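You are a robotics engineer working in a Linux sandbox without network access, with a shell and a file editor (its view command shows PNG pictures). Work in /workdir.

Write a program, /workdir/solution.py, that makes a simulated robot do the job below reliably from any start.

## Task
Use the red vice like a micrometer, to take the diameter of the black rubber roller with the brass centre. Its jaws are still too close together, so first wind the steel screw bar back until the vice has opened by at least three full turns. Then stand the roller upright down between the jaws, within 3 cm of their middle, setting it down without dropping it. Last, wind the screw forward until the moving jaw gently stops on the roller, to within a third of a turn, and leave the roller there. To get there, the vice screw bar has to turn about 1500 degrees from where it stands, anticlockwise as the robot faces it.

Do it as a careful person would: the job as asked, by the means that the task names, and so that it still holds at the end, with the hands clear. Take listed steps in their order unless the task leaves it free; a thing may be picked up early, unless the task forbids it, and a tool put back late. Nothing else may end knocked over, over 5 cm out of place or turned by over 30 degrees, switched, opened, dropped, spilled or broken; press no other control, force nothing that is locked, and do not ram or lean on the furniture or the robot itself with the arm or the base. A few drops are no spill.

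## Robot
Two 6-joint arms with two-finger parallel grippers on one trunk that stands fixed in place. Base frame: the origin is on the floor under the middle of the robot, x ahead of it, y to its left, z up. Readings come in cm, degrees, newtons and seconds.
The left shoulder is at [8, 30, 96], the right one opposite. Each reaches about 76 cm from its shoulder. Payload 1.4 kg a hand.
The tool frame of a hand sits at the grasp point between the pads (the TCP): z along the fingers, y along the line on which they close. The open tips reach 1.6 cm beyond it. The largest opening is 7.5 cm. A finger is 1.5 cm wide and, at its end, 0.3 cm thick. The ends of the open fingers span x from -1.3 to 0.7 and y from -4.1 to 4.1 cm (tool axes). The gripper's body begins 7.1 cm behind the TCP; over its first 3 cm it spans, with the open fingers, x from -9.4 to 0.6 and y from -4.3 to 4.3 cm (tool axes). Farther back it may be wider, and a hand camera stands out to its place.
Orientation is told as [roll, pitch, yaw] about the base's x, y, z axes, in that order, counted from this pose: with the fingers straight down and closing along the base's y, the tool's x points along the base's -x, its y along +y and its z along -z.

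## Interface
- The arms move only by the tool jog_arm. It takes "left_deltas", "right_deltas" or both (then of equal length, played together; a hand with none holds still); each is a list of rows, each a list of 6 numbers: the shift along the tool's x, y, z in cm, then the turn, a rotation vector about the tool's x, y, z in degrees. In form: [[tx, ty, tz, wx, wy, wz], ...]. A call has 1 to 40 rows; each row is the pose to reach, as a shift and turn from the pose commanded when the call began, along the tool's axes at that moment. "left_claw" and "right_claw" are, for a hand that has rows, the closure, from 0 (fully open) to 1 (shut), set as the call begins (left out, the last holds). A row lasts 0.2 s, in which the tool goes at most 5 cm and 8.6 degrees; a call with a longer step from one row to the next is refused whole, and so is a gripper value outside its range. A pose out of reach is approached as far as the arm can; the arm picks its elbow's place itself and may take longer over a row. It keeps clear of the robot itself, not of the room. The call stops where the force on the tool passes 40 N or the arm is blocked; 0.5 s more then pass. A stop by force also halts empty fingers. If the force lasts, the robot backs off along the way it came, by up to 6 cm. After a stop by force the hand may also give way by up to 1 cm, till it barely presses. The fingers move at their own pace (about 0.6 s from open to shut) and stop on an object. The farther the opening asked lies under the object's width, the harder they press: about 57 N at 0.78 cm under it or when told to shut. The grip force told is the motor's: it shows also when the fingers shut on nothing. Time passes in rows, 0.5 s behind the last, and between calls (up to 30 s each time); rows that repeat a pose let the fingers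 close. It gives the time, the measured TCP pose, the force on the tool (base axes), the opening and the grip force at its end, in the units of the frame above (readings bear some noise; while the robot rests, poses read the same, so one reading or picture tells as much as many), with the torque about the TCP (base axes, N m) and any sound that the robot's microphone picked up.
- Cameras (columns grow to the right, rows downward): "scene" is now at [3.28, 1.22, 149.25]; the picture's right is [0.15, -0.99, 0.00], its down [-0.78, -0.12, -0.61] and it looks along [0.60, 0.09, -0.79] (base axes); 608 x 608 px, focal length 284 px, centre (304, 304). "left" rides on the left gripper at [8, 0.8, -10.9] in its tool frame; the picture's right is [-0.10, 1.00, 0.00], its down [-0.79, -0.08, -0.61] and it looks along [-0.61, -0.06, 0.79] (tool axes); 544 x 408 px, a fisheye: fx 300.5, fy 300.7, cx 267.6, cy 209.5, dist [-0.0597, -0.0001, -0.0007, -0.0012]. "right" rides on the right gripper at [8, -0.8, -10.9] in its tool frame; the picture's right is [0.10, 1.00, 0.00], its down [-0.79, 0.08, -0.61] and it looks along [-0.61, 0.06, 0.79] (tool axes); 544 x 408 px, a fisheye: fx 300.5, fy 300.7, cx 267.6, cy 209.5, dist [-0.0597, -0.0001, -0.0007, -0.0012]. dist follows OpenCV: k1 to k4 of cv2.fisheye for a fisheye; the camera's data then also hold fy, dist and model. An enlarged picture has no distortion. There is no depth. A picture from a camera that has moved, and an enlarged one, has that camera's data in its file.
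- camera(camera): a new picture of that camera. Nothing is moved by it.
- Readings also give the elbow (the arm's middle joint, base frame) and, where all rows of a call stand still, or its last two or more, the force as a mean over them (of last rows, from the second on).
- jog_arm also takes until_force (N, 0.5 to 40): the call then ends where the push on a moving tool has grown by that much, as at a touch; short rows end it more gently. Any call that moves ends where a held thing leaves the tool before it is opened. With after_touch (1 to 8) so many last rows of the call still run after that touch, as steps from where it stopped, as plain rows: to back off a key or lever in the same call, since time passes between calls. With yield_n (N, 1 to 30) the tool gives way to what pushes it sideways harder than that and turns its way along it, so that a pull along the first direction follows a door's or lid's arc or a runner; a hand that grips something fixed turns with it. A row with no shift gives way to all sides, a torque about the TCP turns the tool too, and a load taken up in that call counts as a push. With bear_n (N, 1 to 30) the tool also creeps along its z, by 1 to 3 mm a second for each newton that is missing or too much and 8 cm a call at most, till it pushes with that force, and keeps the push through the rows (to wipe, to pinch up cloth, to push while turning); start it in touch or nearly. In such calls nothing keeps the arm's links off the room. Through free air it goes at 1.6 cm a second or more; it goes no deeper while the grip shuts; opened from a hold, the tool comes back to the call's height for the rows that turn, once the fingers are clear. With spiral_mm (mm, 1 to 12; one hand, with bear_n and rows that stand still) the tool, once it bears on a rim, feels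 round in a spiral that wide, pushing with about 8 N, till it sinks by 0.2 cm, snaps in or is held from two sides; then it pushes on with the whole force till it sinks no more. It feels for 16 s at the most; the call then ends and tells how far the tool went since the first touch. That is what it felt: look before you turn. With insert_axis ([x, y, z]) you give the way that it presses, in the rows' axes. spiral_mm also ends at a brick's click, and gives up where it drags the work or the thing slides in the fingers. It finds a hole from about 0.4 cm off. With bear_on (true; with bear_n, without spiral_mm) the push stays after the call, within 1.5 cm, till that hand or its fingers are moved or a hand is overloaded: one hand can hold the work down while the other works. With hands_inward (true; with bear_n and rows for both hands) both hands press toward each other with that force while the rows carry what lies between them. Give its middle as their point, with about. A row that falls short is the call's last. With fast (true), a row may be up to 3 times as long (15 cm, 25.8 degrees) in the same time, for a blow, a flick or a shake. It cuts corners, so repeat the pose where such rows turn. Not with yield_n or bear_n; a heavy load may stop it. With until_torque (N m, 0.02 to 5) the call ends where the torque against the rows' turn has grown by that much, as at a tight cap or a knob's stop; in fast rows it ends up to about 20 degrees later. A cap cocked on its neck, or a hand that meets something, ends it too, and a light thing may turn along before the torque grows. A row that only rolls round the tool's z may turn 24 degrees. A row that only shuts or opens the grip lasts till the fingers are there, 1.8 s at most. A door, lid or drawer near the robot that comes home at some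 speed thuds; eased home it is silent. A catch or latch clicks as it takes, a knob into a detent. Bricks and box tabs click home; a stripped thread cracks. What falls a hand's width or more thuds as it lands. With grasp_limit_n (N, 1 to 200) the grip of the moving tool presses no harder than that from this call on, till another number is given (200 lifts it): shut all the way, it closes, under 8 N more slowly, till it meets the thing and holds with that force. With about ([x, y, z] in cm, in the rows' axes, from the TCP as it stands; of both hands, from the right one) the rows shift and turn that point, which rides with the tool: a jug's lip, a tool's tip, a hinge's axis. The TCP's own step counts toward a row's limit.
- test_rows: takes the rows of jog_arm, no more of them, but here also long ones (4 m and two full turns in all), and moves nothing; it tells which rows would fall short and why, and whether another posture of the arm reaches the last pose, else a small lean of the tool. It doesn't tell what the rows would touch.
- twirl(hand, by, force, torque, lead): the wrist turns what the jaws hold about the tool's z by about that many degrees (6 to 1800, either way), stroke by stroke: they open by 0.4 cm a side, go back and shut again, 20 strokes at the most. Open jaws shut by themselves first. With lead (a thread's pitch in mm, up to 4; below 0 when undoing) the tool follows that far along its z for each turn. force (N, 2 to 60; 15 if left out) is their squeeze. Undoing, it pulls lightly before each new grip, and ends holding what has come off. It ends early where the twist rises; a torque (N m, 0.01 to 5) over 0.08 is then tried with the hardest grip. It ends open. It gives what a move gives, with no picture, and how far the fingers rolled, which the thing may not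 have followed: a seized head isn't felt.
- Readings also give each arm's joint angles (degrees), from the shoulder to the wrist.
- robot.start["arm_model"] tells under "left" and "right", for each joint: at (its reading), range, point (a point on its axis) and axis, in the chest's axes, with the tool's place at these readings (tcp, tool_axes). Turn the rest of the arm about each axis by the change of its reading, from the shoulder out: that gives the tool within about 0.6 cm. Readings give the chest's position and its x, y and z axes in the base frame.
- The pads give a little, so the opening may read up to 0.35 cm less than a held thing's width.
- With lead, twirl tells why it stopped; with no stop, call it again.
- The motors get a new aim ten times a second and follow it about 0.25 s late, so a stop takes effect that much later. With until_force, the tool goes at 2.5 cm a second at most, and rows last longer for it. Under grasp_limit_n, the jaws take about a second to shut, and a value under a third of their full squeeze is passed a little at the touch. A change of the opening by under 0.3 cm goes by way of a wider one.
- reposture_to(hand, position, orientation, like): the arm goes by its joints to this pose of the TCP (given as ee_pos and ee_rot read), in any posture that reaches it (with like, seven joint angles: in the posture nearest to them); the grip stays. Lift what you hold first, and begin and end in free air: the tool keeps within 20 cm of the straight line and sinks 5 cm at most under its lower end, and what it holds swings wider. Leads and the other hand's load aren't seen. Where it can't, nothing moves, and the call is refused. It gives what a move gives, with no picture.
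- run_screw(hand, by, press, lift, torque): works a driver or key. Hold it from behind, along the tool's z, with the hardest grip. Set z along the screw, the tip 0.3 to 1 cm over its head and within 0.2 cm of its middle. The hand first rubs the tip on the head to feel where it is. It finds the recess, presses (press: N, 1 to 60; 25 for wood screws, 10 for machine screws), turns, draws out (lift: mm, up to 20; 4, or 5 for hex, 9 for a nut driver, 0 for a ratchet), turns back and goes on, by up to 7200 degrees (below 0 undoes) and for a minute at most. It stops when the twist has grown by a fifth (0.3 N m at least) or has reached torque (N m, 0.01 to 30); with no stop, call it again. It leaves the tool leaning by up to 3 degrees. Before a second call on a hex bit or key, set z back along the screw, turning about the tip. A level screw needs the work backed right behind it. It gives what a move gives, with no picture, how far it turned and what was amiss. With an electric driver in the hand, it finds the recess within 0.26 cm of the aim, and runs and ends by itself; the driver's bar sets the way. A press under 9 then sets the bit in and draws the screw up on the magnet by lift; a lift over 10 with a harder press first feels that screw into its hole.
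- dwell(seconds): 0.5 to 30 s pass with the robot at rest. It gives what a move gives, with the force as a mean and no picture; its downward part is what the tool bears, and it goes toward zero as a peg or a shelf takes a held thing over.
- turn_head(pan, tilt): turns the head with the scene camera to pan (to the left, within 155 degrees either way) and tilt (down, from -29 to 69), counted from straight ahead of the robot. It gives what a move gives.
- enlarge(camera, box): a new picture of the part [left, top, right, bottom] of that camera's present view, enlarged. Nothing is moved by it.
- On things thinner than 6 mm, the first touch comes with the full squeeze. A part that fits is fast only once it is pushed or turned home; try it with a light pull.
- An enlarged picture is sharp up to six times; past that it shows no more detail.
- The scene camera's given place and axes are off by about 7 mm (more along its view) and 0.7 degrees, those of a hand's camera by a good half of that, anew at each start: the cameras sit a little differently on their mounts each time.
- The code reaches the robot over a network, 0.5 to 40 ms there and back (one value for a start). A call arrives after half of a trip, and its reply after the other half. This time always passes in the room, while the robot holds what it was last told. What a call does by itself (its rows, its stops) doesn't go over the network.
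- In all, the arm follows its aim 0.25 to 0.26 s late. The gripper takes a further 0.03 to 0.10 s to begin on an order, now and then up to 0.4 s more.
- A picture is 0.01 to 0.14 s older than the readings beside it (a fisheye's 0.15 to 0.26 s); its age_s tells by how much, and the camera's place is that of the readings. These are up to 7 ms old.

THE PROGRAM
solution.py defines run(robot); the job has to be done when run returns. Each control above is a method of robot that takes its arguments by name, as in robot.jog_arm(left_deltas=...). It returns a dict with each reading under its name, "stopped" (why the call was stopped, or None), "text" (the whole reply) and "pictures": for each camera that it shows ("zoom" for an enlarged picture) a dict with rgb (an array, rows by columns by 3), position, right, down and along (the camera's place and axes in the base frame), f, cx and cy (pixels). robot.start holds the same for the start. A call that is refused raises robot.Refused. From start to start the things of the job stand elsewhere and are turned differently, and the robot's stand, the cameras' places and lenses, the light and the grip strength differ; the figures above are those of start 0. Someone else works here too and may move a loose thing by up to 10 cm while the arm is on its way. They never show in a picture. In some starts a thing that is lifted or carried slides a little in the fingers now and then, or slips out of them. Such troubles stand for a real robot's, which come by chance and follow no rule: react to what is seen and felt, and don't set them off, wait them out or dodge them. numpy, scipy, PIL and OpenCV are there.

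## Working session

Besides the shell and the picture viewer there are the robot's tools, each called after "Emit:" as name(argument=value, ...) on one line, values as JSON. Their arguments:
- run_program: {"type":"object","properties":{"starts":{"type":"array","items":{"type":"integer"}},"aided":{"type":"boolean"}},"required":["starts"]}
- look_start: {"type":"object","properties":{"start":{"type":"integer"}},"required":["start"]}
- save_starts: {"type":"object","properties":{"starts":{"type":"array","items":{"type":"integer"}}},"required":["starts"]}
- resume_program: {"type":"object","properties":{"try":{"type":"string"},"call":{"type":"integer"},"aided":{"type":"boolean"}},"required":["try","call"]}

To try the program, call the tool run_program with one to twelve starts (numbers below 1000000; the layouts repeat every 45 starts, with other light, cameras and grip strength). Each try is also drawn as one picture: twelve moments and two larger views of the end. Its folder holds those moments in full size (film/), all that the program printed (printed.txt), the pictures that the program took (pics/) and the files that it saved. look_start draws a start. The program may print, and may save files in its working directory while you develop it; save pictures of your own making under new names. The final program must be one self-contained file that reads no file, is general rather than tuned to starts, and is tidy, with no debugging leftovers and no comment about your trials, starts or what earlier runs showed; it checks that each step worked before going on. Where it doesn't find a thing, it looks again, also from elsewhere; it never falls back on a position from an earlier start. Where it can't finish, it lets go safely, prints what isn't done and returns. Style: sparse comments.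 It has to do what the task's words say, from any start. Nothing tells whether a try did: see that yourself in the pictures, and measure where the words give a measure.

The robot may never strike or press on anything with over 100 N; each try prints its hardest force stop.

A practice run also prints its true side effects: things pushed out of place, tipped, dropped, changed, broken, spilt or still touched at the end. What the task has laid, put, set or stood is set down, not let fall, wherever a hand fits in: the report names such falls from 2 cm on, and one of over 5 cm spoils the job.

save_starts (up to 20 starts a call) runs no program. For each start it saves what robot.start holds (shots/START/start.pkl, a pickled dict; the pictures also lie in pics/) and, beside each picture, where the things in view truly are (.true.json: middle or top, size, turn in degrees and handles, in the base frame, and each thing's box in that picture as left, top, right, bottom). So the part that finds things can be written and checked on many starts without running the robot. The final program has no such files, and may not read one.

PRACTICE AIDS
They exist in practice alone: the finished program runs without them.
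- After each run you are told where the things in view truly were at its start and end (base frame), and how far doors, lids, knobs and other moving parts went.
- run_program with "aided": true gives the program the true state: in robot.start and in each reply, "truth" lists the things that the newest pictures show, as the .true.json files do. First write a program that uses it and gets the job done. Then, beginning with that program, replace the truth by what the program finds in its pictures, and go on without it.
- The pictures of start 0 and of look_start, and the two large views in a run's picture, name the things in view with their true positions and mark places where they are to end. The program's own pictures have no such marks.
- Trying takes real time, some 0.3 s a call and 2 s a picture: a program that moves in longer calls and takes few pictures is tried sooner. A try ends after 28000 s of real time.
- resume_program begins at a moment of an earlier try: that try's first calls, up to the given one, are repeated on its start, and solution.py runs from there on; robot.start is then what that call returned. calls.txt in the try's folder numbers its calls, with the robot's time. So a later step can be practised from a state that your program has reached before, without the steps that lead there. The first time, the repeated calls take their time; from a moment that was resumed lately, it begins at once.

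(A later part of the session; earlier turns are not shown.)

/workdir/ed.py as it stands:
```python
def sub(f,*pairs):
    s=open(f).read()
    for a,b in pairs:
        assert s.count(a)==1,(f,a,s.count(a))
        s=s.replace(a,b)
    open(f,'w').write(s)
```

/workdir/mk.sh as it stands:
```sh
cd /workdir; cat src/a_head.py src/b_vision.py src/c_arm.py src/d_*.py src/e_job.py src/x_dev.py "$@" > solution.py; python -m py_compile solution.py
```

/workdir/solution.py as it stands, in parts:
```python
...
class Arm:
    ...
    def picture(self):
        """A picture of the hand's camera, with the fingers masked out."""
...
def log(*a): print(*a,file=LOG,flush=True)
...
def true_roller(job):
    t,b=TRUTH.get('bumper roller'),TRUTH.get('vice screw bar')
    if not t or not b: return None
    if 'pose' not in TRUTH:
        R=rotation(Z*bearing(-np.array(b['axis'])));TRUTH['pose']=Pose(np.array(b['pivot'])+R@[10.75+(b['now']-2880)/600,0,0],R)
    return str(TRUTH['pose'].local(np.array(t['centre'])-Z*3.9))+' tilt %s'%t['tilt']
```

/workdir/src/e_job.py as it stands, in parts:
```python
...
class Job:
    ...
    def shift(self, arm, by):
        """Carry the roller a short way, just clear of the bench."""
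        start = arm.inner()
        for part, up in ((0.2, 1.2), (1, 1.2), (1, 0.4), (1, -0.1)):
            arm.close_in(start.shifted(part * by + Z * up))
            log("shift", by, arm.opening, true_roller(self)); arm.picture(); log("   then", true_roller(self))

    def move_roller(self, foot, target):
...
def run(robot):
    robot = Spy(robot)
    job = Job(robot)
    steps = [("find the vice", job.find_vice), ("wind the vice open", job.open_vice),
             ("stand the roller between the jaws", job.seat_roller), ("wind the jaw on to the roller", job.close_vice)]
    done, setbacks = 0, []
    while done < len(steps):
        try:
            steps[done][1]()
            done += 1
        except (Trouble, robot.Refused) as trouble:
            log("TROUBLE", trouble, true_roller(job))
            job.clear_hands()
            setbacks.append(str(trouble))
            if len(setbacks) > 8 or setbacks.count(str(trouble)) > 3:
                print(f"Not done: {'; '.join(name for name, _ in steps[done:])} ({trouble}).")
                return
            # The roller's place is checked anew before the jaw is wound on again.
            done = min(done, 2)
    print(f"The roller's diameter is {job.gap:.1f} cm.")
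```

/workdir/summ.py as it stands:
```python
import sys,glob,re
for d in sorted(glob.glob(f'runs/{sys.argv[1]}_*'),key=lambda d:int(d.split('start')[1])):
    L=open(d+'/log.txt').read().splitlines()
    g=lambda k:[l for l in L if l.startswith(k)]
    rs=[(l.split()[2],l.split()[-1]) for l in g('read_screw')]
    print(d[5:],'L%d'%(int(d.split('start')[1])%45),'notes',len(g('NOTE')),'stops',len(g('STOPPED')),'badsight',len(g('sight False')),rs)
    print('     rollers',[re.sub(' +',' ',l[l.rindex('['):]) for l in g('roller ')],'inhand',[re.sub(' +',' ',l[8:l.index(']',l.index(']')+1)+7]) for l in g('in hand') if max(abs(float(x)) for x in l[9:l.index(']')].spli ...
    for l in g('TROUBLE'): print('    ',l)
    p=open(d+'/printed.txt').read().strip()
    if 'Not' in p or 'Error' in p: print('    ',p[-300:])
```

```bash
cd /workdir && N=$(ls runs | tail -1 | cut -c1-3) && python summ.py $N; for d in runs/${N}_*; do echo == $d; awk '/^roller /{f=1} /^carry/{f=0} /^crank/{f=0} f' $d/log.txt | grep "^move\|^watch\|^gripped\|^shift\|then\|NOTE\|STOP\|^open" | cut -c1-150 | sed 's/  */ /g' | head -24; done
```

```text
028_start276 L6 notes 0 stops 0 badsight 0 [('4321', '4321.4'), ('2935', '2934.2'), ('3012', '3012.0')]
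     rollers ['[25.75 3.7 -4.6 ] tilt 0', '[21.45 -1.6 -4.6 ] tilt 0', '[-3.75 0. 1.6 ] tilt 0', '[-2.85 -0.1 1.6 ] tilt 0'] inhand []
     TROUBLE the roller is not where it stood [21.45 -1.6  -4.6 ] tilt 0
028_start287 L17 notes 0 stops 0 badsight 3 [('4319', '4319.5'), ('2906', '2906.2'), ('3010', '3010.2')]
     rollers ['[25.35 7.3 -4.6 ] tilt 0', '[21.35 9.3 -4.6 ] tilt 0', '[-3.75 0. 1.6 ] tilt 0', '[-2.85 -0.1 1.6 ] tilt 0'] inhand []
028_start321 L6 notes 0 stops 0 badsight 0 [('4324', '4324.1'), ('2907', '2906.3'), ('3010', '3010.0')]
     rollers ['[25.74 3.7 -4.6 ] tilt 0', '[21.74 5.8 -4.6 ] tilt 0', '[-3.66 -0.1 1.6 ] tilt 0', '[-2.86 -0.1 1.6 ] tilt 0'] inhand []
028_start366 L6 notes 0 stops 0 badsight 0 [('4321', '4321.2'), ('2907', '2906.6'), ('3012', '3012.0')]
     rollers ['[25.75 3.7 -4.6 ] tilt 0', '[22.25 5.8 -4.6 ] tilt 0', '[-3.75 0. 1.6 ] tilt 0', '[-2.85 0. 1.6 ] tilt 0'] inhand []
== runs/028_start276
move 154 right [22.5 0.7 2.1] -11 10
watch [-0. -0. 0.] [0. 0. 0.] 0.0 0 hand [20.4 4.8 9.11] [21.45 -1.6 -4.6 ] tilt 0
move 22 right [27.5 1.6 0.5] 37 0
watch [ 0.4 0.89 -0.17] [0.37 0.25 0. ] 0.89 48 hand [18.07 -4.11 8.1 ] [21.45 -1.6 -4.6 ] tilt 0
move 22 right [27.5 1.6 0. ] 30 5
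watch [-0.13 0.32 0.11] [-0.57 1.18 0. ] 1.0 64 hand [21.03 -1.27 4.45] [21.45 -1.6 -4.6 ] tilt 0
watch [-0.09 0.02 -0.01] [ 0.07 0.36 -0. ] 1.0 64 hand [21.97 -0.33 1.41] [21.45 -1.6 -4.6 ] tilt 0
gripped 5.14 [5.56 0.08 2.67] [21.55 -1.7 -4.5 ] tilt 0
== runs/028_start287
move 42 right [25. 0.7 1. ] -1 5
watch [ 0.71 -0.13 0.23] [ 0.14 -0.18 -0. ] 0.89 50 hand [20.31 7.42 8.69] [25.35 7.3 -4.6 ] tilt 0
move 148 right [16.25 0.3 2.1 ] -16 5
watch [ 0.13 -0.03 -0.04] [0.14 0.49 0. ] 0.93 56 hand [22.38 8.24 6.02] [25.35 7.3 -4.6 ] tilt 0
watch [ 0.08 -0.3 -0.04] [-0.06 -1.01 -0. ] 1.0 62 hand [24.16 7.67 3.02] [25.35 7.3 -4.6 ] tilt 0
gripped 5.01 [6.52 0.07 4.09] [25.25 7.2 -4.5 ] tilt 0
shift [-3.9 2.25 0. ] 5.01 [24.55 7.4 -3.6 ] tilt 0
 then [24.55 7.4 -3.6 ] tilt 0
shift [-3.9 2.25 0. ] 5.01 [21.45 9.3 -3.4 ] tilt 0
 then [21.45 9.3 -3.4 ] tilt 0
shift [-3.9 2.25 0. ] 5.01 [21.45 9.3 -3.9 ] tilt 1
 then [21.45 9.3 -3.9 ] tilt 1
shift [-3.9 2.25 0. ] 5.01 [21.35 9.2 -4.2 ] tilt 1
 then [21.35 9.2 -4.2 ] tilt 1
open [21.35 9.3 -4.6 ] tilt 0
move 10 right [25. 1.6 0.5] -14 0
watch [ 0.76 -0.2 0.08] [ 0.15 -0.32 -0. ] 0.9 46 hand [18.11 9.99 8.71] [21.35 9.3 -4.6 ] tilt 0
move 16 right [25. 1.6 0.5] -11 0
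watch [-0.13 -0.25 -0.01] [0.25 0.86 0. ] 1.0 64 hand [20.34 9.46 4.85] [21.35 9.3 -4.6 ] tilt 0
watch [-0. 0.05 -0.02] [ 0. -0.66 -0. ] 0.92 59 hand [21.3 8.86 1.49] [21.35 9.3 -4.6 ] tilt 0
gripped 5.07 [ 5.47 -0.07 3.06] [21.35 9.3 -4.5 ] tilt 0
== runs/028_start321
move 155 right [21.25 0.3 2.1 ] -12 6
watch [0.77 0.45 0.37] [-0.08 -0.47 0. ] 0.96 45 hand [20.61 4.57 9.47] [25.74 3.7 -4.6 ] tilt 0
move 5176 right [21.25 0.3 2.6 ] -12 1
watch [-0.28 0.09 -0.03] [-0.01 0.63 -0. ] 0.91 58 hand [21.72 5. 6.11] [25.74 3.7 -4.6 ] tilt 0
watch [-0.12 -0.25 -0.06] [ 0.03 -0.1 0. ] 1.0 64 hand [23.67 4.9 3.36] [25.74 3.7 -4.6 ] tilt 0
gripped 4.79 [5.93 0.06 5.08] [25.64 3.6 -4.5 ] tilt 1
shift [-3.9 2.25 0. ] 4.79 [25.04 3.8 -3.6 ] tilt 0
 then [25.04 3.8 -3.6 ] tilt 0
shift [-3.9 2.25 0. ] 4.79 [21.94 5.8 -3.3 ] tilt 0
 then [21.94 5.8 -3.3 ] tilt 0
shift [-3.9 2.25 0. ] 4.79 [21.84 5.8 -4. ] tilt 0
 then [21.84 5.8 -4. ] tilt 0
shift [-3.9 2.25 0. ] 4.79 [21.74 5.7 -4.5 ] tilt 0
 then [21.74 5.7 -4.5 ] tilt 0
open [21.74 5.8 -4.6 ] tilt 0
move 34 right [22.5 1.1 0. ] -15 1
watch [0.52 0.37 0.33] [-0.23 -0.72 0. ] 1.0 42 hand [19.72 6.27 9.04] [21.74 5.8 -4.6 ] tilt 0
move 37 right [22.5 1.1 0. ] -15 1
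watch [-0.12 -0.13 0. ] [-0.07 0.18 -0. ] 1.0 54 hand [20.89 6.46 5.28] [21.74 5.8 -4.6 ] tilt 0
watch [-0.02 -0. -0.1 ] [-0.18 -0.46 0. ] 1.0 62 hand [22.01 6.09 2.48] [21.74 5.8 -4.6 ] tilt 0
gripped 5.03 [ 6.4 -0.11 2.47] [21.74 5.8 -4.5 ] tilt 0
== runs/028_start366
move 158 right [21.25 0.3 2.1 ] -12 5
watch [0.69 0.54 0.38] [ 0.03 -0.29 0. ] 0.91 43 hand [20.52 4.8 9.43] [25.75 3.7 -4.6 ] tilt 0
move 5190 right [21.25 0.3 2.6 ] -12 0
watch [-0.34 0.1 -0.02] [ 0.21 0.59 -0. ] 0.91 58 hand [21.32 5.28 6.14] [25.75 3.7 -4.6 ] tilt 0
watch [-0.11 -0.26 -0.02] [ 0.13 -0.08 -0. ] 0.98 63 hand [23.21 5.08 3.15] [25.75 3.7 -4.6 ] tilt 0
gripped 4.92 [ 5.96 -0.05 5.03] [25.85 3.7 -4.5 ] tilt 1
shift [-3.9 2.25 0. ] 4.91 [25.25 3.9 -3.6 ] tilt 1
 then [25.25 3.9 -3.6 ] tilt 1
shift [-3.9 2.25 0. ] 4.91 [22.25 5.9 -3.5 ] tilt 1
 then [22.25 5.9 -3.5 ] tilt 1
shift [-3.9 2.25 0. ] 4.91 [22.15 5.7 -4. ] tilt 1
 then [22.15 5.7 -4. ] tilt 1
shift [-3.9 2.25 0. ] 4.91 [22.15 5.8 -4.3 ] tilt 1
 then [22.15 5.8 -4.3 ] tilt 1
open [22.25 5.8 -4.6 ] tilt 0
move 41 right [20. 1.1 1. ] -23 5
watch [0.43 0.3 0.58] [-0.15 -0.53 0. ] 0.93 42 hand [17.88 7.58 9.53] [22.25 5.8 -4.6 ] tilt 0
move 43 right [22.5 1.1 0.5] -13 0
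watch [-0.03 -0.07 -0.17] [-0.11 0.33 -0. ] 1.0 56 hand [21.23 6.52 5.44] [22.25 5.8 -4.6 ] tilt 0
watch [-0.11 0.06 -0.13] [-0.28 -0.74 0. ] 0.89 55 hand [22.06 6.25 2.46] [22.25 5.8 -4.6 ] tilt 0
gripped 5.12 [5.4 0.16 2.96] [22.25 5.8 -4.5 ] tilt 0
```

```bash
cd /workdir && python - <<'EOF'
from ed import sub
sub('src/e_job.py',
('(1, 0.4), (1, -0.1)):','(1, 0.4), (1, -0.4)):'),
('''            log("shift", by, arm.opening, true_roller(self)); arm.picture(); log("   then", true_roller(self))
''','''            log("shift", by, arm.opening, true_roller(self))
'''),
('''    print(f"The roller's diameter is {job.gap:.1f} cm.")''','''    print(f"The vice reads {job.gap:.1f} cm on the roller.")'''))
EOF
python mkfinal.py && python -m py_compile solution.py && cp solution.py final_b.py && grep -n "log(\|true_\|Spy" solution.py
```

```text
unused ['_', '__init__', 'run']
undefined {'trouble'} unused imports set()
long [] lines 1293
```

Emit:
run_program(starts=[1041,1052,1060,1056,1050,1074,1035,1038,1046,1049,1067,1076], aided=false)

```text
start 1041: the program ran to its end; ended at 634 s after 494 calls; force stops 0; side effects: none; picture: runs/029_start1041/film.png
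truly, at the start (base frame, cm): vice screw bar middle [39.7, -24.0, 89.6], turned to 2880.0 degrees (shut 0.0, open 200.0); bumper roller middle [77.8, -20.3, 88.9], turned -161.0 degrees; vice jaw middle [47.2, -24.0, 92.0], slid to 4.8 (shut 0.0, open 8.0); belt pulley middle [61.0, 58.8, 86.3], turned -93.0 degrees; drive shaft middle [74.1, 14.9, 86.2], turned -89.0 degrees; runout gauge zero button middle [80.4, 38.7, 95.0], slid to -0.0 (shut 0.0, open 0.4)
truly, at the end (base frame, cm): vice screw bar middle [39.5, -24.0, 89.6], turned to 3009.3 degrees (shut 0.0, open 200.0); bumper roller middle [49.2, -24.0, 95.1], turned -146.0 degrees; vice jaw middle [46.9, -24.0, 92.0], slid to 5.02 (shut 0.0, open 8.0)
truly, parts that move: vice screw bar turns from 0 (shut) to 200 (open) degrees: 2880 at the start, 2880 to 4325.5 on the way, 3009.3 at the end; vice jaw slides from 0 (shut) to 80 (open) mm: 48 at the start, 48 to 72.1 on the way, 50.2 at the end; runout gauge zero button slides from 0 (shut) to 4 (open) mm: -0 at the start, -0 to -0 on the way, -0 at the end; demagnetiser hold button slides from 0 (shut) to 4 (open) mm: -0 at the start, -0 to -0 on the way, -0 at the end; air press left button slides from 0 (shut) to 4 (open) mm: -0 at the start, -0 to -0 on the way, -0 at the end
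The vice reads 5.2 cm on the roller.

start 1052: the program ran to its end; ended at 607 s after 486 calls; force stops 0; side effects: none; picture: runs/029_start1052/film.png
truly, at the start (base frame, cm): vice screw bar middle [39.7, -24.0, 89.6], turned to 2880.0 degrees (shut 0.0, open 200.0); bumper roller middle [77.4, -16.7, 88.9], turned 20.0 degrees; vice jaw middle [47.2, -24.0, 92.0], slid to 4.8 (shut 0.0, open 8.0); drive shaft middle [66.3, 14.9, 86.2], turned -89.0 degrees; belt pulley middle [61.0, 58.8, 86.3], turned -93.0 degrees; drive shaft middle [74.5, 15.1, 86.2], turned -86.0 degrees; runout gauge zero button middle [80.4, 38.7, 95.0], slid to -0.0 (shut 0.0, open 0.4)
truly, at the end (base frame, cm): vice screw bar middle [39.5, -24.0, 89.6], turned to 3009.3 degrees (shut 0.0, open 200.0); bumper roller middle [49.2, -24.0, 95.1], turned 34.0 degrees; vice jaw middle [46.9, -24.0, 92.0], slid to 5.02 (shut 0.0, open 8.0)
truly, parts that move: vice screw bar turns from 0 (shut) to 200 (open) degrees: 2880 at the start, 2880 to 4321.2 on the way, 3009.3 at the end; vice jaw slides from 0 (shut) to 80 (open) mm: 48 at the start, 48 to 72 on the way, 50.2 at the end; runout gauge zero button slides from 0 (shut) to 4 (open) mm: -0 at the start, -0 to -0 on the way, -0 at the end; pressed-in bush slides from 0 (shut) to 10 (open) mm: 0 at the start, 0 to 0 on the way, 0 at the end; demagnetiser hold button slides from 0 (shut) to 4 (open) mm: -0 at the start, -0 to -0 on the way, -0 at the end; air press left button slides from 0 (shut) to 4 (open) mm: -0 at the start, -0 to -0 on the way, -0 at the end
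The vice reads 5.2 cm on the roller.

start 1060: the program ran to its end; ended at 542 s after 434 calls; force stops 0; side effects: none; picture: runs/029_start1060/film.png
truly, at the start (base frame, cm): vice screw bar middle [55.6, -6.6, 89.6], turned to 2880.0 degrees (shut 0.0, open 200.0); bumper roller middle [78.5, 25.0, 88.9], turned 37.0 degrees; vice jaw middle [60.9, -1.3, 92.0], slid to 4.8 (shut 0.0, open 8.0); drive shaft middle [49.1, 41.9, 86.2], turned -44.0 degrees; drive shaft middle [54.7, 47.7, 86.2], turned -41.0 degrees; demagnetiser hold button middle [68.2, 47.0, 89.3], slid to -0.0 (shut 0.0, open 0.4)
truly, at the end (base frame, cm): vice screw bar middle [55.5, -6.8, 89.6], turned to 3018.5 degrees (shut 0.0, open 200.0); bumper roller middle [62.6, 0.0, 95.1], turned 43.0 degrees; vice jaw middle [60.8, -1.5, 92.0], slid to 5.03 (shut 0.0, open 8.0); drive shaft middle [49.1, 41.9, 86.2], turned -44.0 degrees; drive shaft middle [54.7, 47.7, 86.2], turned -41.0 degrees
truly, parts that move: vice screw bar turns from 0 (shut) to 200 (open) degrees: 2880 at the start, 2880 to 4323.5 on the way, 3018.5 at the end; vice jaw slides from 0 (shut) to 80 (open) mm: 48 at the start, 48 to 72.1 on the way, 50.3 at the end; demagnetiser hold button slides from 0 (shut) to 4 (open) mm: -0 at the start, -0 to -0 on the way, -0 at the end; runout gauge zero button slides from 0 (shut) to 4 (open) mm: -0 at the start, -0 to -0 on the way, -0 at the end; air press left button slides from 0 (shut) to 4 (open) mm: -0 at the start, -0 to -0 on the way, -0 at the end; runout gauge power switch turns from 0 (shut) to 90 (open) degrees: 90 at the start, 90 to 90 on the way, 90 at the end; pressed-in bush slides from 0 (shut) to 10 (open) mm: 0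 at the start, 0 to 0 on the way, 0 at the end
The vice reads 5.2 cm on the roller.

start 1056: the program ran to its end; ended at 572 s after 440 calls; force stops 0; side effects: none; picture: runs/029_start1056/film.png
truly, at the start (base frame, cm): vice screw bar middle [50.0, 0.9, 89.6], turned to 2880.0 degrees (shut 0.0, open 200.0); bumper roller middle [76.7, -19.6, 88.9], turned -116.0 degrees; vice jaw middle [55.3, -4.4, 92.0], slid to 4.8 (shut 0.0, open 8.0); bushed bracket middle [31.3, -45.0, 86.7], turned -131.0 degrees; pressed-in bush middle [31.1, -45.3, 87.7], slid to 0.0 (shut 0.0, open 1.0); air press left button middle [48.2, -48.2, 88.6], slid to -0.0 (shut 0.0, open 0.4); bushed bracket middle [20.0, -56.3, 86.7], turned -129.0 degrees; pressed-in bush middle [19.8, -56.6, 87.7], slid to 0.0 (shut 0.0, open 1.0); air press pressure dial middle [26.9, -67.9, 89.1], turned to 0.0 degrees (shut 0.0, open 120.0)
truly, at the end (base frame, cm): vice screw bar middle [49.8, 1.1, 89.6], turned to 3013.2 degrees (shut 0.0, open 200.0); bumper roller middle [56.8, -5.7, 95.1], turned -169.0 degrees; vice jaw middle [55.1, -4.2, 92.0], slid to 5.02 (shut 0.0, open 8.0); pressed-in bush middle [19.8, -56.6, 87.7], slid to 0.0 (shut 0.0, open 1.0); bushed bracket middle [20.0, -56.3, 86.7], turned -129.0 degrees; pressed-in bush middle [31.1, -45.3, 87.7], slid to 0.0 (shut 0.0, open 1.0); bushed bracket middle [31.3, -45.0, 86.7], turned -131.0 degrees; air press pressure dial middle [26.9, -67.9, 89.1], turned to 0.0 degrees (shut 0.0, open 120.0); pressed-in bearing middle [9.2, -68.6, 87.6], slid to 0.0 (shut 0.0, open 0.8); idler pulley middle [9.2, -68.6, 86.3], turned -135.0 degrees; air press right button middle [19.9, -76.5, 88.6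], slid to -0.0 (shut 0.0, open 0.4); air press ram middle [43.1, -71.4, 106.9], slid to -0.0 (shut 0.0, open 8.7); air press left button middle [48.2, -48.2, 88.6], slid to -0.0 (shut 0.0, open 0.4)
truly, parts that move: vice screw bar turns from 0 (shut) to 200 (open) degrees: 2880 at the start, 2880 to 4323.2 on the way, 3013.2 at the end; vice jaw slides from 0 (shut) to 80 (open) mm: 48 at the start, 48 to 72.1 on the way, 50.2 at the end; pressed-in bush slides from 0 (shut) to 10 (open) mm: 0 at the start, 0 to 0 on the way, 0 at the end; air press left button slides from 0 (shut) to 4 (open) mm: -0 at the start, -0 to -0 on the way, -0 at the end; air press pressure dial turns from 0 (shut) to 120 (open) degrees: 0 at the start, 0 to 0 on the way, 0 at the end; air press ram slides from 0 (shut) to 87 (open) mm: -0 at the start, -0 to -0 on the way, -0 at the end; pressed-in bearing slides from 0 (shut) to 8 (open) mm: 0 at the start, 0 to 0 on the way, 0 at the end; demagnetiser hold button slides from 0 (shut) to 4 (open) mm: -0 at the start, -0 to -0 on the way, -0 at the end
The vice reads 5.2 cm on the roller.

start 1050: the program ran to its end; ended at 546 s after 446 calls; force stops 0; side effects: none; picture: runs/029_start1050/film.png
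truly, at the start (base frame, cm): vice screw bar middle [50.0, 0.9, 89.6], turned to 2880.0 degrees (shut 0.0, open 200.0); bumper roller middle [76.7, -21.5, 88.9], turned 31.0 degrees; vice jaw middle [55.3, -4.4, 92.0], slid to 4.8 (shut 0.0, open 8.0); bushed bracket middle [31.3, -45.0, 86.7], turned -131.0 degrees; pressed-in bush middle [31.1, -45.3, 87.7], slid to 0.0 (shut 0.0, open 1.0); air press left button middle [48.2, -48.2, 88.6], slid to -0.0 (shut 0.0, open 0.4); bushed bracket middle [20.0, -56.3, 86.7], turned -129.0 degrees; pressed-in bush middle [19.8, -56.6, 87.7], slid to 0.0 (shut 0.0, open 1.0)
truly, at the end (base frame, cm): vice screw bar middle [49.8, 1.1, 89.6], turned to 3012.5 degrees (shut 0.0, open 200.0); bumper roller middle [56.7, -5.9, 95.1], turned -17.0 degrees; vice jaw middle [55.1, -4.2, 92.0], slid to 5.02 (shut 0.0, open 8.0); pressed-in bush middle [19.8, -56.6, 87.7], slid to 0.0 (shut 0.0, open 1.0); pressed-in bush middle [31.1, -45.3, 87.7], slid to 0.0 (shut 0.0, open 1.0); bushed bracket middle [20.0, -56.3, 86.7], turned -129.0 degrees; bushed bracket middle [31.3, -45.0, 86.7], turned -131.0 degrees; air press pressure dial middle [26.9, -67.9, 89.1], turned to 0.0 degrees (shut 0.0, open 120.0); pressed-in bearing middle [9.2, -68.6, 87.6], slid to 0.0 (shut 0.0, open 0.8); idler pulley middle [9.2, -68.6, 86.3], turned -135.0 degrees; air press left button middle [48.2, -48.2, 88.6], slid to -0.0 (shut 0.0, open 0.4); air press right button middle [19.9, -76.5, 88.6], slid to -0.0 (shut 0.0, open 0.4); air press ram middle [43.1, -71.4, 106.9], slid to -0.0 (shut 0.0, open 8.7)
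truly, parts that move: vice screw bar turns from 0 (shut) to 200 (open) degrees: 2880 at the start, 2880 to 4322.1 on the way, 3012.5 at the end; vice jaw slides from 0 (shut) to 80 (open) mm: 48 at the start, 48 to 72 on the way, 50.2 at the end; pressed-in bush slides from 0 (shut) to 10 (open) mm: 0 at the start, 0 to 0 on the way, 0 at the end; air press left button slides from 0 (shut) to 4 (open) mm: -0 at the start, -0 to -0 on the way, -0 at the end; pressed-in bearing slides from 0 (shut) to 8 (open) mm: 0 at the start, 0 to 0 on the way, 0 at the end; air press ram slides from 0 (shut) to 87 (open) mm: -0 at the start, -0 to -0 on the way, -0 at the end; air press pressure dial turns from 0 (shut) to 120 (open) degrees: 0 at the start, 0 to 0 on the way, 0 at the end; air press right button slides from 0 (shut) to 4 (open) mm: -0 at the start, -0 to -0 on the way, -0 at the end
The vice reads 5.2 cm on the roller.

start 1074: the program ran to its end; ended at 573 s after 440 calls; force stops 0; side effects: none; picture: runs/029_start1074/film.png
truly, at the start (base frame, cm): vice screw bar middle [48.6, 7.6, 89.6], turned to 2880.0 degrees (shut 0.0, open 200.0); bumper roller middle [75.8, 37.2, 88.9], turned 134.0 degrees; vice jaw middle [53.9, 12.8, 92.0], slid to 4.8 (shut 0.0, open 8.0); drive shaft middle [40.0, 54.0, 86.2], turned -44.0 degrees; drive shaft middle [45.5, 59.8, 86.2], turned -41.0 degrees; demagnetiser hold button middle [61.1, 61.1, 89.3], slid to -0.0 (shut 0.0, open 0.4)
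truly, at the end (base frame, cm): vice screw bar middle [48.4, 7.4, 89.6], turned to 3015.0 degrees (shut 0.0, open 200.0); bumper roller middle [55.3, 14.3, 95.1], turned 146.0 degrees; vice jaw middle [53.7, 12.7, 92.0], slid to 5.03 (shut 0.0, open 8.0); drive shaft middle [40.0, 54.0, 86.2], turned -44.0 degrees; drive shaft middle [45.5, 59.8, 86.2], turned -41.0 degrees
truly, parts that move: vice screw bar turns from 0 (shut) to 200 (open) degrees: 2880 at the start, 2880 to 4325.2 on the way, 3015 at the end; vice jaw slides from 0 (shut) to 80 (open) mm: 48 at the start, 48 to 72.1 on the way, 50.3 at the end; demagnetiser hold button slides from 0 (shut) to 4 (open) mm: -0 at the start, -0 to -0 on the way, -0 at the end; runout gauge zero button slides from 0 (shut) to 4 (open) mm: -0 at the start, -0 to -0 on the way, -0 at the end; runout gauge power switch turns from 0 (shut) to 90 (open) degrees: 90 at the start, 90 to 90 on the way, 90 at the end; air press left button slides from 0 (shut) to 4 (open) mm: -0 at the start, -0 to -0 on the way, -0 at the end; pressed-in bush slides from 0 (shut) to 10 (open) mm: 0 at the start, 0 to 0 on the way, 0 at the end
The vice reads 5.2 cm on the roller.

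start 1035: the program ran to its end; ended at 541 s after 434 calls; force stops 0; side effects: none; picture: runs/029_start1035/film.png
truly, at the start (base frame, cm): vice screw bar middle [52.1, 11.1, 89.6], turned to 2880.0 degrees (shut 0.0, open 200.0); bumper roller middle [72.8, 35.1, 88.9], turned 150.0 degrees; vice jaw middle [57.4, 16.4, 92.0], slid to 4.8 (shut 0.0, open 8.0); drive shaft middle [48.1, 62.1, 86.2], turned -44.0 degrees; drive shaft middle [53.7, 68.0, 86.2], turned -41.0 degrees; demagnetiser hold button middle [64.6, 64.6, 89.3], slid to -0.0 (shut 0.0, open 0.4)
truly, at the end (base frame, cm): vice screw bar middle [51.9, 10.9, 89.6], turned to 3013.1 degrees (shut 0.0, open 200.0); bumper roller middle [58.6, 18.1, 95.1], turned -177.0 degrees; vice jaw middle [57.2, 16.2, 92.0], slid to 5.02 (shut 0.0, open 8.0); drive shaft middle [48.1, 62.1, 86.2], turned -44.0 degrees; drive shaft middle [53.7, 68.0, 86.2], turned -41.0 degrees
truly, parts that move: vice screw bar turns from 0 (shut) to 200 (open) degrees: 2880 at the start, 2880 to 4325.6 on the way, 3013.1 at the end; vice jaw slides from 0 (shut) to 80 (open) mm: 48 at the start, 48 to 72.1 on the way, 50.2 at the end; demagnetiser hold button slides from 0 (shut) to 4 (open) mm: -0 at the start, -0 to -0 on the way, -0 at the end; runout gauge zero button slides from 0 (shut) to 4 (open) mm: -0 at the start, -0 to -0 on the way, -0 at the end; air press left button slides from 0 (shut) to 4 (open) mm: -0 at the start, -0 to -0 on the way, -0 at the end; pressed-in bush slides from 0 (shut) to 10 (open) mm: 0 at the start, 0 to 0 on the way, 0 at the end
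The vice reads 5.2 cm on the roller.

start 1038: the program ran to its end; ended at 540 s after 435 calls; force stops 0; side effects: none; picture: runs/029_start1038/film.png
truly, at the start (base frame, cm): vice screw bar middle [48.6, 0.5, 89.6], turned to 2880.0 degrees (shut 0.0, open 200.0); bumper roller middle [72.7, 29.0, 88.9], turned 60.0 degrees; vice jaw middle [53.9, 5.8, 92.0], slid to 4.8 (shut 0.0, open 8.0); drive shaft middle [41.2, 48.1, 86.2], turned -44.0 degrees; drive shaft middle [46.8, 54.0, 86.2], turned -41.0 degrees; demagnetiser hold button middle [61.1, 54.0, 89.3], slid to -0.0 (shut 0.0, open 0.4); runout gauge zero button middle [33.0, 73.6, 95.0], slid to -0.0 (shut 0.0, open 0.4)
truly, at the end (base frame, cm): vice screw bar middle [48.4, 0.3, 89.6], turned to 3013.8 degrees (shut 0.0, open 200.0); bumper roller middle [55.2, 7.3, 95.1], turned 98.0 degrees; vice jaw middle [53.7, 5.6, 92.0], slid to 5.02 (shut 0.0, open 8.0); drive shaft middle [41.2, 48.1, 86.2], turned -44.0 degrees; drive shaft middle [46.8, 54.0, 86.2], turned -41.0 degrees; demagnetiser hold button middle [61.1, 54.0, 89.3], slid to -0.0 (shut 0.0, open 0.4)
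truly, parts that move: vice screw bar turns from 0 (shut) to 200 (open) degrees: 2880 at the start, 2880 to 4320.6 on the way, 3013.8 at the end; vice jaw slides from 0 (shut) to 80 (open) mm: 48 at the start, 48 to 72 on the way, 50.2 at the end; demagnetiser hold button slides from 0 (shut) to 4 (open) mm: -0 at the start, -0 to -0 on the way, -0 at the end; runout gauge zero button slides from 0 (shut) to 4 (open) mm: -0 at the start, -0 to -0 on the way, -0 at the end; runout gauge power switch turns from 0 (shut) to 90 (open) degrees: 90 at the start, 90 to 90 on the way, 90 at the end; air press left button slides from 0 (shut) to 4 (open) mm: -0 at the start, -0 to -0 on the way, -0 at the end; pressed-in bush slides from 0 (shut) to 10 (open) mm: 0 at the start, 0 to 0 on the way, 0 at the end
The vice reads 5.2 cm on the roller.

start 1046: the program ran to its end; ended at 729 s after 568 calls; force stops 1, the hardest at 40 N; side effects: none; picture: runs/029_start1046/film.png
truly, at the start (base frame, cm): vice screw bar middle [45.0, 11.1, 89.6], turned to 2880.0 degrees (shut 0.0, open 200.0); bumper roller middle [66.4, 38.3, 88.9], turned -49.0 degrees; vice jaw middle [50.3, 16.4, 92.0], slid to 4.8 (shut 0.0, open 8.0); drive shaft middle [41.2, 62.3, 86.2], turned -44.0 degrees; drive shaft middle [46.8, 68.2, 86.2], turned -41.0 degrees; demagnetiser hold button middle [57.6, 64.6, 89.3], slid to -0.0 (shut 0.0, open 0.4)
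truly, at the end (base frame, cm): vice screw bar middle [44.9, 10.9, 89.6], turned to 3016.7 degrees (shut 0.0, open 200.0); bumper roller middle [51.6, 18.1, 95.1], turned -21.0 degrees; vice jaw middle [50.2, 16.2, 92.0], slid to 5.03 (shut 0.0, open 8.0); drive shaft middle [41.2, 62.3, 86.2], turned -44.0 degrees; drive shaft middle [46.8, 68.2, 86.2], turned -41.0 degrees; demagnetiser hold button middle [57.6, 64.6, 89.3], slid to -0.0 (shut 0.0, open 0.4)
truly, parts that move: vice screw bar turns from 0 (shut) to 200 (open) degrees: 2880 at the start, 2880 to 4334.3 on the way, 3016.7 at the end; vice jaw slides from 0 (shut) to 80 (open) mm: 48 at the start, 48 to 72.2 on the way, 50.3 at the end; demagnetiser hold button slides from 0 (shut) to 4 (open) mm: -0 at the start, -0 to -0 on the way, -0 at the end; runout gauge zero button slides from 0 (shut) to 4 (open) mm: -0 at the start, -0 to -0 on the way, -0 at the end; air press left button slides from 0 (shut) to 4 (open) mm: -0 at the start, -0 to -0 on the way, -0 at the end; pressed-in bush slides from 0 (shut) to 10 (open) mm: 0 at the start, 0 to 0 on the way, 0 at the end
The vice reads 5.2 cm on the roller.

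start 1049: the program ran to its end; ended at 553 s after 447 calls; force stops 0; side effects: none; picture: runs/029_start1049/film.png
truly, at the start (base frame, cm): vice screw bar middle [50.0, 0.9, 89.6], turned to 2880.0 degrees (shut 0.0, open 200.0); bumper roller middle [70.4, -16.8, 88.9], turned -138.0 degrees; vice jaw middle [55.3, -4.4, 92.0], slid to 4.8 (shut 0.0, open 8.0); bushed bracket middle [31.3, -45.0, 86.7], turned -131.0 degrees; pressed-in bush middle [31.1, -45.3, 87.7], slid to 0.0 (shut 0.0, open 1.0); air press left button middle [48.2, -48.2, 88.6], slid to -0.0 (shut 0.0, open 0.4); bushed bracket middle [20.0, -56.3, 86.7], turned -129.0 degrees; pressed-in bush middle [19.8, -56.6, 87.7], slid to 0.0 (shut 0.0, open 1.0); air press pressure dial middle [26.9, -67.9, 89.1], turned to 0.0 degrees (shut 0.0, open 120.0)
truly, at the end (base frame, cm): vice screw bar middle [49.8, 1.1, 89.6], turned to 3014.7 degrees (shut 0.0, open 200.0); bumper roller middle [56.7, -5.8, 95.1], turned -169.0 degrees; vice jaw middle [55.1, -4.2, 92.0], slid to 5.02 (shut 0.0, open 8.0); pressed-in bush middle [19.8, -56.6, 87.7], slid to 0.0 (shut 0.0, open 1.0); pressed-in bush middle [31.1, -45.3, 87.7], slid to 0.0 (shut 0.0, open 1.0); bushed bracket middle [20.0, -56.3, 86.7], turned -129.0 degrees; bushed bracket middle [31.3, -45.0, 86.7], turned -131.0 degrees; air press pressure dial middle [26.9, -67.9, 89.1], turned to 0.0 degrees (shut 0.0, open 120.0); pressed-in bearing middle [9.2, -68.6, 87.6], slid to 0.0 (shut 0.0, open 0.8); idler pulley middle [9.2, -68.6, 86.3], turned -135.0 degrees; air press left button middle [48.2, -48.2, 88.6], slid to -0.0 (shut 0.0, open 0.4); air press right button middle [19.9, -76.5, 88.6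], slid to -0.0 (shut 0.0, open 0.4); air press ram middle [43.1, -71.4, 106.9], slid to -0.0 (shut 0.0, open 8.7)
truly, parts that move: vice screw bar turns from 0 (shut) to 200 (open) degrees: 2880 at the start, 2880 to 4326.9 on the way, 3014.7 at the end; vice jaw slides from 0 (shut) to 80 (open) mm: 48 at the start, 48 to 72.1 on the way, 50.2 at the end; pressed-in bush slides from 0 (shut) to 10 (open) mm: 0 at the start, 0 to 0 on the way, 0 at the end; air press left button slides from 0 (shut) to 4 (open) mm: -0 at the start, -0 to -0 on the way, -0 at the end; air press pressure dial turns from 0 (shut) to 120 (open) degrees: 0 at the start, 0 to 0 on the way, 0 at the end; air press ram slides from 0 (shut) to 87 (open) mm: -0 at the start, -0 to -0 on the way, -0 at the end; pressed-in bearing slides from 0 (shut) to 8 (open) mm: 0 at the start, 0 to 0 on the way, 0 at the end; air press right button slides from 0 (shut) to 4 (open) mm: -0 at the start, -0 to -0 on the way, -0 at the end
The vice reads 5.2 cm on the roller.

start 1067: the program ran to its end; ended at 542 s after 435 calls; force stops 0; side effects: none; picture: runs/029_start1067/film.png
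truly, at the start (base frame, cm): vice screw bar middle [48.6, 7.6, 89.6], turned to 2880.0 degrees (shut 0.0, open 200.0); bumper roller middle [65.6, 35.2, 88.9], turned -155.0 degrees; vice jaw middle [53.9, 12.8, 92.0], slid to 4.8 (shut 0.0, open 8.0); drive shaft middle [42.2, 56.2, 86.2], turned -44.0 degrees; drive shaft middle [47.8, 62.1, 86.2], turned -41.0 degrees; demagnetiser hold button middle [61.1, 61.1, 89.3], slid to -0.0 (shut 0.0, open 0.4)
truly, at the end (base frame, cm): vice screw bar middle [48.4, 7.4, 89.6], turned to 3014.4 degrees (shut 0.0, open 200.0); bumper roller middle [55.4, 14.2, 95.1], turned -126.0 degrees; vice jaw middle [53.7, 12.7, 92.0], slid to 5.02 (shut 0.0, open 8.0); drive shaft middle [42.2, 56.2, 86.2], turned -44.0 degrees; drive shaft middle [47.8, 62.1, 86.2], turned -41.0 degrees
truly, parts that move: vice screw bar turns from 0 (shut) to 200 (open) degrees: 2880 at the start, 2880 to 4323.5 on the way, 3014.4 at the end; vice jaw slides from 0 (shut) to 80 (open) mm: 48 at the start, 48 to 72.1 on the way, 50.2 at the end; demagnetiser hold button slides from 0 (shut) to 4 (open) mm: -0 at the start, -0 to -0 on the way, -0 at the end; runout gauge zero button slides from 0 (shut) to 4 (open) mm: -0 at the start, -0 to -0 on the way, -0 at the end; runout gauge power switch turns from 0 (shut) to 90 (open) degrees: 90 at the start, 90 to 90 on the way, 90 at the end; air press left button slides from 0 (shut) to 4 (open) mm: -0 at the start, -0 to -0 on the way, -0 at the end; pressed-in bush slides from 0 (shut) to 10 (open) mm: 0 at the start, 0 to 0 on the way, 0 at the end
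The vice reads 5.2 cm on the roller.

start 1076: the program ran to its end; ended at 545 s after 424 calls; force stops 0; side effects: none; picture: runs/029_start1076/film.png
truly, at the start (base frame, cm): vice screw bar middle [48.6, 0.5, 89.6], turned to 2880.0 degrees (shut 0.0, open 200.0); bumper roller middle [70.4, 27.4, 88.9], turned 56.0 degrees; vice jaw middle [53.9, 5.8, 92.0], slid to 4.8 (shut 0.0, open 8.0); drive shaft middle [45.4, 52.3, 86.2], turned -44.0 degrees; drive shaft middle [51.0, 58.2, 86.2], turned -41.0 degrees; demagnetiser hold button middle [61.1, 54.0, 89.3], slid to -0.0 (shut 0.0, open 0.4); runout gauge zero button middle [33.0, 73.6, 95.0], slid to -0.0 (shut 0.0, open 0.4)
truly, at the end (base frame, cm): vice screw bar middle [48.4, 0.3, 89.6], turned to 3015.1 degrees (shut 0.0, open 200.0); bumper roller middle [55.3, 7.3, 95.1], turned 88.0 degrees; vice jaw middle [53.7, 5.6, 92.0], slid to 5.03 (shut 0.0, open 8.0); drive shaft middle [45.4, 52.3, 86.2], turned -44.0 degrees; drive shaft middle [51.0, 58.2, 86.2], turned -41.0 degrees; demagnetiser hold button middle [61.1, 54.0, 89.3], slid to -0.0 (shut 0.0, open 0.4)
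truly, parts that move: vice screw bar turns from 0 (shut) to 200 (open) degrees: 2880 at the start, 2880 to 4329.9 on the way, 3015.1 at the end; vice jaw slides from 0 (shut) to 80 (open) mm: 48 at the start, 48 to 72.2 on the way, 50.3 at the end; demagnetiser hold button slides from 0 (shut) to 4 (open) mm: -0 at the start, -0 to -0 on the way, -0 at the end; runout gauge zero button slides from 0 (shut) to 4 (open) mm: -0 at the start, -0 to -0 on the way, -0 at the end; runout gauge power switch turns from 0 (shut) to 90 (open) degrees: 90 at the start, 90 to 90 on the way, 90 at the end; air press left button slides from 0 (shut) to 4 (open) mm: -0 at the start, -0 to -0 on the way, -0 at the end; pressed-in bush slides from 0 (shut) to 10 (open) mm: 0 at the start, 0 to 0 on the way, 0 at the end
The vice reads 5.2 cm on the roller.
```

```bash
cd /workdir && cmp solution.py final_b.py && d=runs/029_start1046 && grep -v "jog_arm$\|dwell$\|camera$\|enlarge$" $d/calls.txt | head; grep "camera\|enlarge" $d/calls.txt | awk '{printf "%s:%s%s ", $1, $2, ($4=="enlarge"?"Z":"")} END {print ""}'; ls $d/pics/*.png | sed 's/.*\///; s/.png//' | tr '\n' ' '
```

```text
5:5.8 6:5.8Z 10:15.9 14:24.1 28:42.6 46:64.8 64:86.9 82:109.0 100:131.0 118:152.9 137:175.8 155:198.1 168:210.5 173:223.5 174:223.5Z 178:234.4 182:241.8 194:253.6 197:262.3 198:262.4Z 199:262.6 200:262.7Z 204:273.9 215:285.1 224:296.4 233:303.0 243:314.6 244:314.6Z 248:326.1 259:336.9 268:348.6 277:355.1 287:366.6 288:366.6Z 292:378.1 303:389.2 307:396.8 311:399.6 316:407.6 317:407.6Z 321:418.9 329:427.4 332:434.5 335:436.7 348:452.0 352:455.6 358:460.4 369:473.3 370:473.4Z 374:484.6 378:492.8 393:512.0 411:533.4 430:556.2 449:578.4 467:600.1 486:622.4 504:643.9 527:669.1 530:677.9 531:677.9Z 535:688.0 539:698.0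 550:711.2 562:720.7 565:728.8 566:728.9Z 567:729.2 568:729.2Z 
000_left 000_right 000_scene 006_scene 007_zoom 012_right 017_right 034_right 056_right 078_right 100_right 121_right 141_right 163_right 183_right 197_right 203_scene 204_zoom 208_right 213_right 226_right 229_scene 230_zoom 231_scene 232_zoom 236_left 248_left 258_left 267_left 278_scene 279_zoom 283_left 295_left 304_left 314_left 324_scene 325_zoom 329_left 341_left 345_left 349_left 355_scene 356_zoom 360_left 368_left 372_left 375_left 388_left 392_left 399_left 410_scene 411_zoom 415_right 419_right 435_right 454_right 474_right 493_right 512_right 532_right 550_right 574_right 577_scene 578_zoom 582_right 586_right 597_right 610_right 613_scene 614_zoom 615_scene 616_zoom 
```

```bash
cd /workdir && cmp solution.py final_b.py && echo same && ls src && wc -l src/* && cat runs/029_start1046/printed.txt; ls runs/029_start1046 runs/029_start1046/pics | head -120
```

```text
same
a_head.py
b_vision.py
c_arm.py
d_crank.py
d_grasp.py
e_job.py
x_dev.py
  200 src/a_head.py
  338 src/b_vision.py
  224 src/c_arm.py
  114 src/d_crank.py
   67 src/d_grasp.py
  376 src/e_job.py
   36 src/x_dev.py
 1355 total
The vice reads 5.2 cm on the roller.
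runs/029_start1046:
calls.txt
film
film.png
pics
printed.txt
solution.py

runs/029_start1046/pics:
000_left.json
000_left.png
000_right.json
000_right.png
000_scene.json
000_scene.png
006_scene.json
006_scene.png
007_zoom.json
007_zoom.png
012_right.json
012_right.png
017_right.json
017_right.png
034_right.json
034_right.png
056_right.json
056_right.png
078_right.json
078_right.png
100_right.json
100_right.png
121_right.json
121_right.png
141_right.json
141_right.png
163_right.json
163_right.png
183_right.json
183_right.png
197_right.json
197_right.png
203_scene.json
203_scene.png
204_zoom.json
204_zoom.png
208_right.json
208_right.png
213_right.json
213_right.png
226_right.json
226_right.png
229_scene.json
229_scene.png
230_zoom.json
230_zoom.png
231_scene.json
231_scene.png
232_zoom.json
232_zoom.png
236_left.json
236_left.png
248_left.json
248_left.png
258_left.json
258_left.png
267_left.json
267_left.png
278_scene.json
278_scene.png
279_zoom.json
279_zoom.png
283_left.json
283_left.png
295_left.json
295_left.png
304_left.json
304_left.png
314_left.json
314_left.png
324_scene.json
324_scene.png
325_zoom.json
325_zoom.png
329_left.json
329_left.png
341_left.json
341_left.png
345_left.json
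345_left.png
349_left.json
349_left.png
355_scene.json
355_scene.png
356_zoom.json
356_zoom.png
360_left.json
360_left.png
368_left.json
368_left.png
372_left.json
372_left.png
375_left.json
375_left.png
388_left.json
388_left.png
392_left.json
392_left.png
399_left.json
399_left.png
410_scene.json
410_scene.png
411_zoom.json
411_zoom.png
415_right.json
415_right.png
419_right.json
419_right.png
435_right.json
435_right.png
454_right.json
```

```bash
cd /workdir && cat mk.sh mkfinal.py ed.py summ.py dd.py sheet.py
```

```text
cd /workdir; cat src/a_head.py src/b_vision.py src/c_arm.py src/d_*.py src/e_job.py src/x_dev.py "$@" > solution.py; python -m py_compile solution.py
import re,ast
src=''.join(open('src/'+n+'.py').read() for n in 'a_head b_vision c_arm d_crank d_grasp e_job'.split())
src=re.sub(r'\n        def report\(what\):\n.*\n','',src)
out=[]
for l in src.split('\n'):
    s=l.strip()
    if s.startswith(('log(','dump(','report(','robot = Spy','at = arm.inner().place(point)','if fit.share > 0.4: log(')): continue
    out.append(l)
src='\n'.join(out)
open('solution.py','w').write(src)
tree=ast.parse(src)
names=[n.id for n in ast.walk(tree) if isinstance(n,ast.Name) and isinstance(n.ctx,ast.Load)]+[n.attr for n in ast.walk(tree) if isinstance(n,ast.Attribute) and isinstance(n.ctx,ast.Load)]
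defs=[n.name for n in ast.walk(tree) if isinstance(n,(ast.FunctionDef,ast.ClassDef))]+[n.id for n in ast.walk(tree) if isinstance(n,ast.Name) and isinstance(n.ctx,ast.Store)]+[n.attr for n in ast.walk(tree) if isinstance(n,ast.Attribute) and isinstance(n.ctx,ast.Store)]
print('unused',sorted(set(defs)-set(names)))
import builtins
args=[a.arg for n in ast.walk(tree) if isinstance(n,ast.arguments) for a in n.args+n.kwonlyargs+[x for x in (n.vararg,n.kwarg) if x]]
imps=[(a.asname or a.name) for n in ast.walk(tree) if isinstance(n,(ast.Import,ast.ImportFrom)) for a in n.names]
loads={n.id for n in ast.walk(tree) if isinstance(n,ast.Name) and isinstance(n.ctx,ast.Load)}
print('undefined',loads-set(defs)-set(args)-set(imps)-set(dir(builtins)),'unused imports',set(imps)-loads)
for f in ast.walk(tree):
    if isinstance(f,ast.FunctionDef):
        st={n.id for n in ast.walk(f) if isinstance(n,ast.Name) and isinstance(n.ctx,ast.Store)}|{a.arg for a in f.args.args}
        ld={n.id for n in ast.walk(f) if isinstance(n,ast.Name) and isinstance(n.ctx,ast.Load)}
        if st-ld-{'_','self'}: print('  unused in',f.name,st-ld-{'_','self'})
print('long',[(i+1,len(l)) for i,l in enumerate(src.split('\n')) if len(l)>120], 'lines',src.count('\n'))
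def sub(f,*pairs):
    s=open(f).read()
    for a,b in pairs:
        assert s.count(a)==1,(f,a,s.count(a))
        s=s.replace(a,b)
    open(f,'w').write(s)
import sys,glob,re
for d in sorted(glob.glob(f'runs/{sys.argv[1]}_*'),key=lambda d:int(d.split('start')[1])):
    L=open(d+'/log.txt').read().splitlines()
    g=lambda k:[l for l in L if l.startswith(k)]
    rs=[(l.split()[2],l.split()[-1]) for l in g('read_screw')]
    print(d[5:],'L%d'%(int(d.split('start')[1])%45),'notes',len(g('NOTE')),'stops',len(g('STOPPED')),'badsight',len(g('sight False')),rs)
    print('     rollers',[re.sub(' +',' ',l[l.rindex('['):]) for l in g('roller ')],'inhand',[re.sub(' +',' ',l[8:l.index(']',l.index(']')+1)+7]) for l in g('in hand') if max(abs(float(x)) for x in l[9:l.index(']')].split())>.35 or float(l[l.index(']',l.index(']')+1)+1:].split()[0])<.75])
    for l in g('TROUBLE'): print('    ',l)
    p=open(d+'/printed.txt').read().strip()
    if 'Not' in p or 'Error' in p: print('    ',p[-300:])
import json,sys,numpy as np
np.set_printoptions(precision=1,suppress=True,linewidth=200)
d=sys.argv[1];lo,hi=int(sys.argv[2]),int(sys.argv[3])
calls=[l.split() for l in open(d+'/calls.txt') if 'jog_arm' in l]
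rows=[json.loads(l) for l in open(d+'/dump.txt')]
for c,r in zip(calls,rows):
    if lo<=int(c[0])<=hi: print(c[0],c[1],r[0][0],np.array(r[1]),np.array(r[2]),r[3],r[4])
import sys
from PIL import Image, ImageDraw
out=sys.argv[1];cols=int(sys.argv[2]);sc=float(sys.argv[3]);fs=sys.argv[4:]
ims=[Image.open(f).convert('RGB') for f in fs]
w=int(max(i.width for i in ims)*sc);h=int(max(i.height for i in ims)*sc)
W=Image.new('RGB',(cols*w,-(-len(ims)//cols)*h))
for k,i in enumerate(ims):
    i=i.resize((int(i.width*sc),int(i.height*sc)),Image.LANCZOS);ImageDraw.Draw(i).text((3,3),fs[k].replace('runs/','').replace('pics/',''),fill=(255,255,0))
    W.paste(i,(k%cols*w,k//cols*h))
W.save(out)
```

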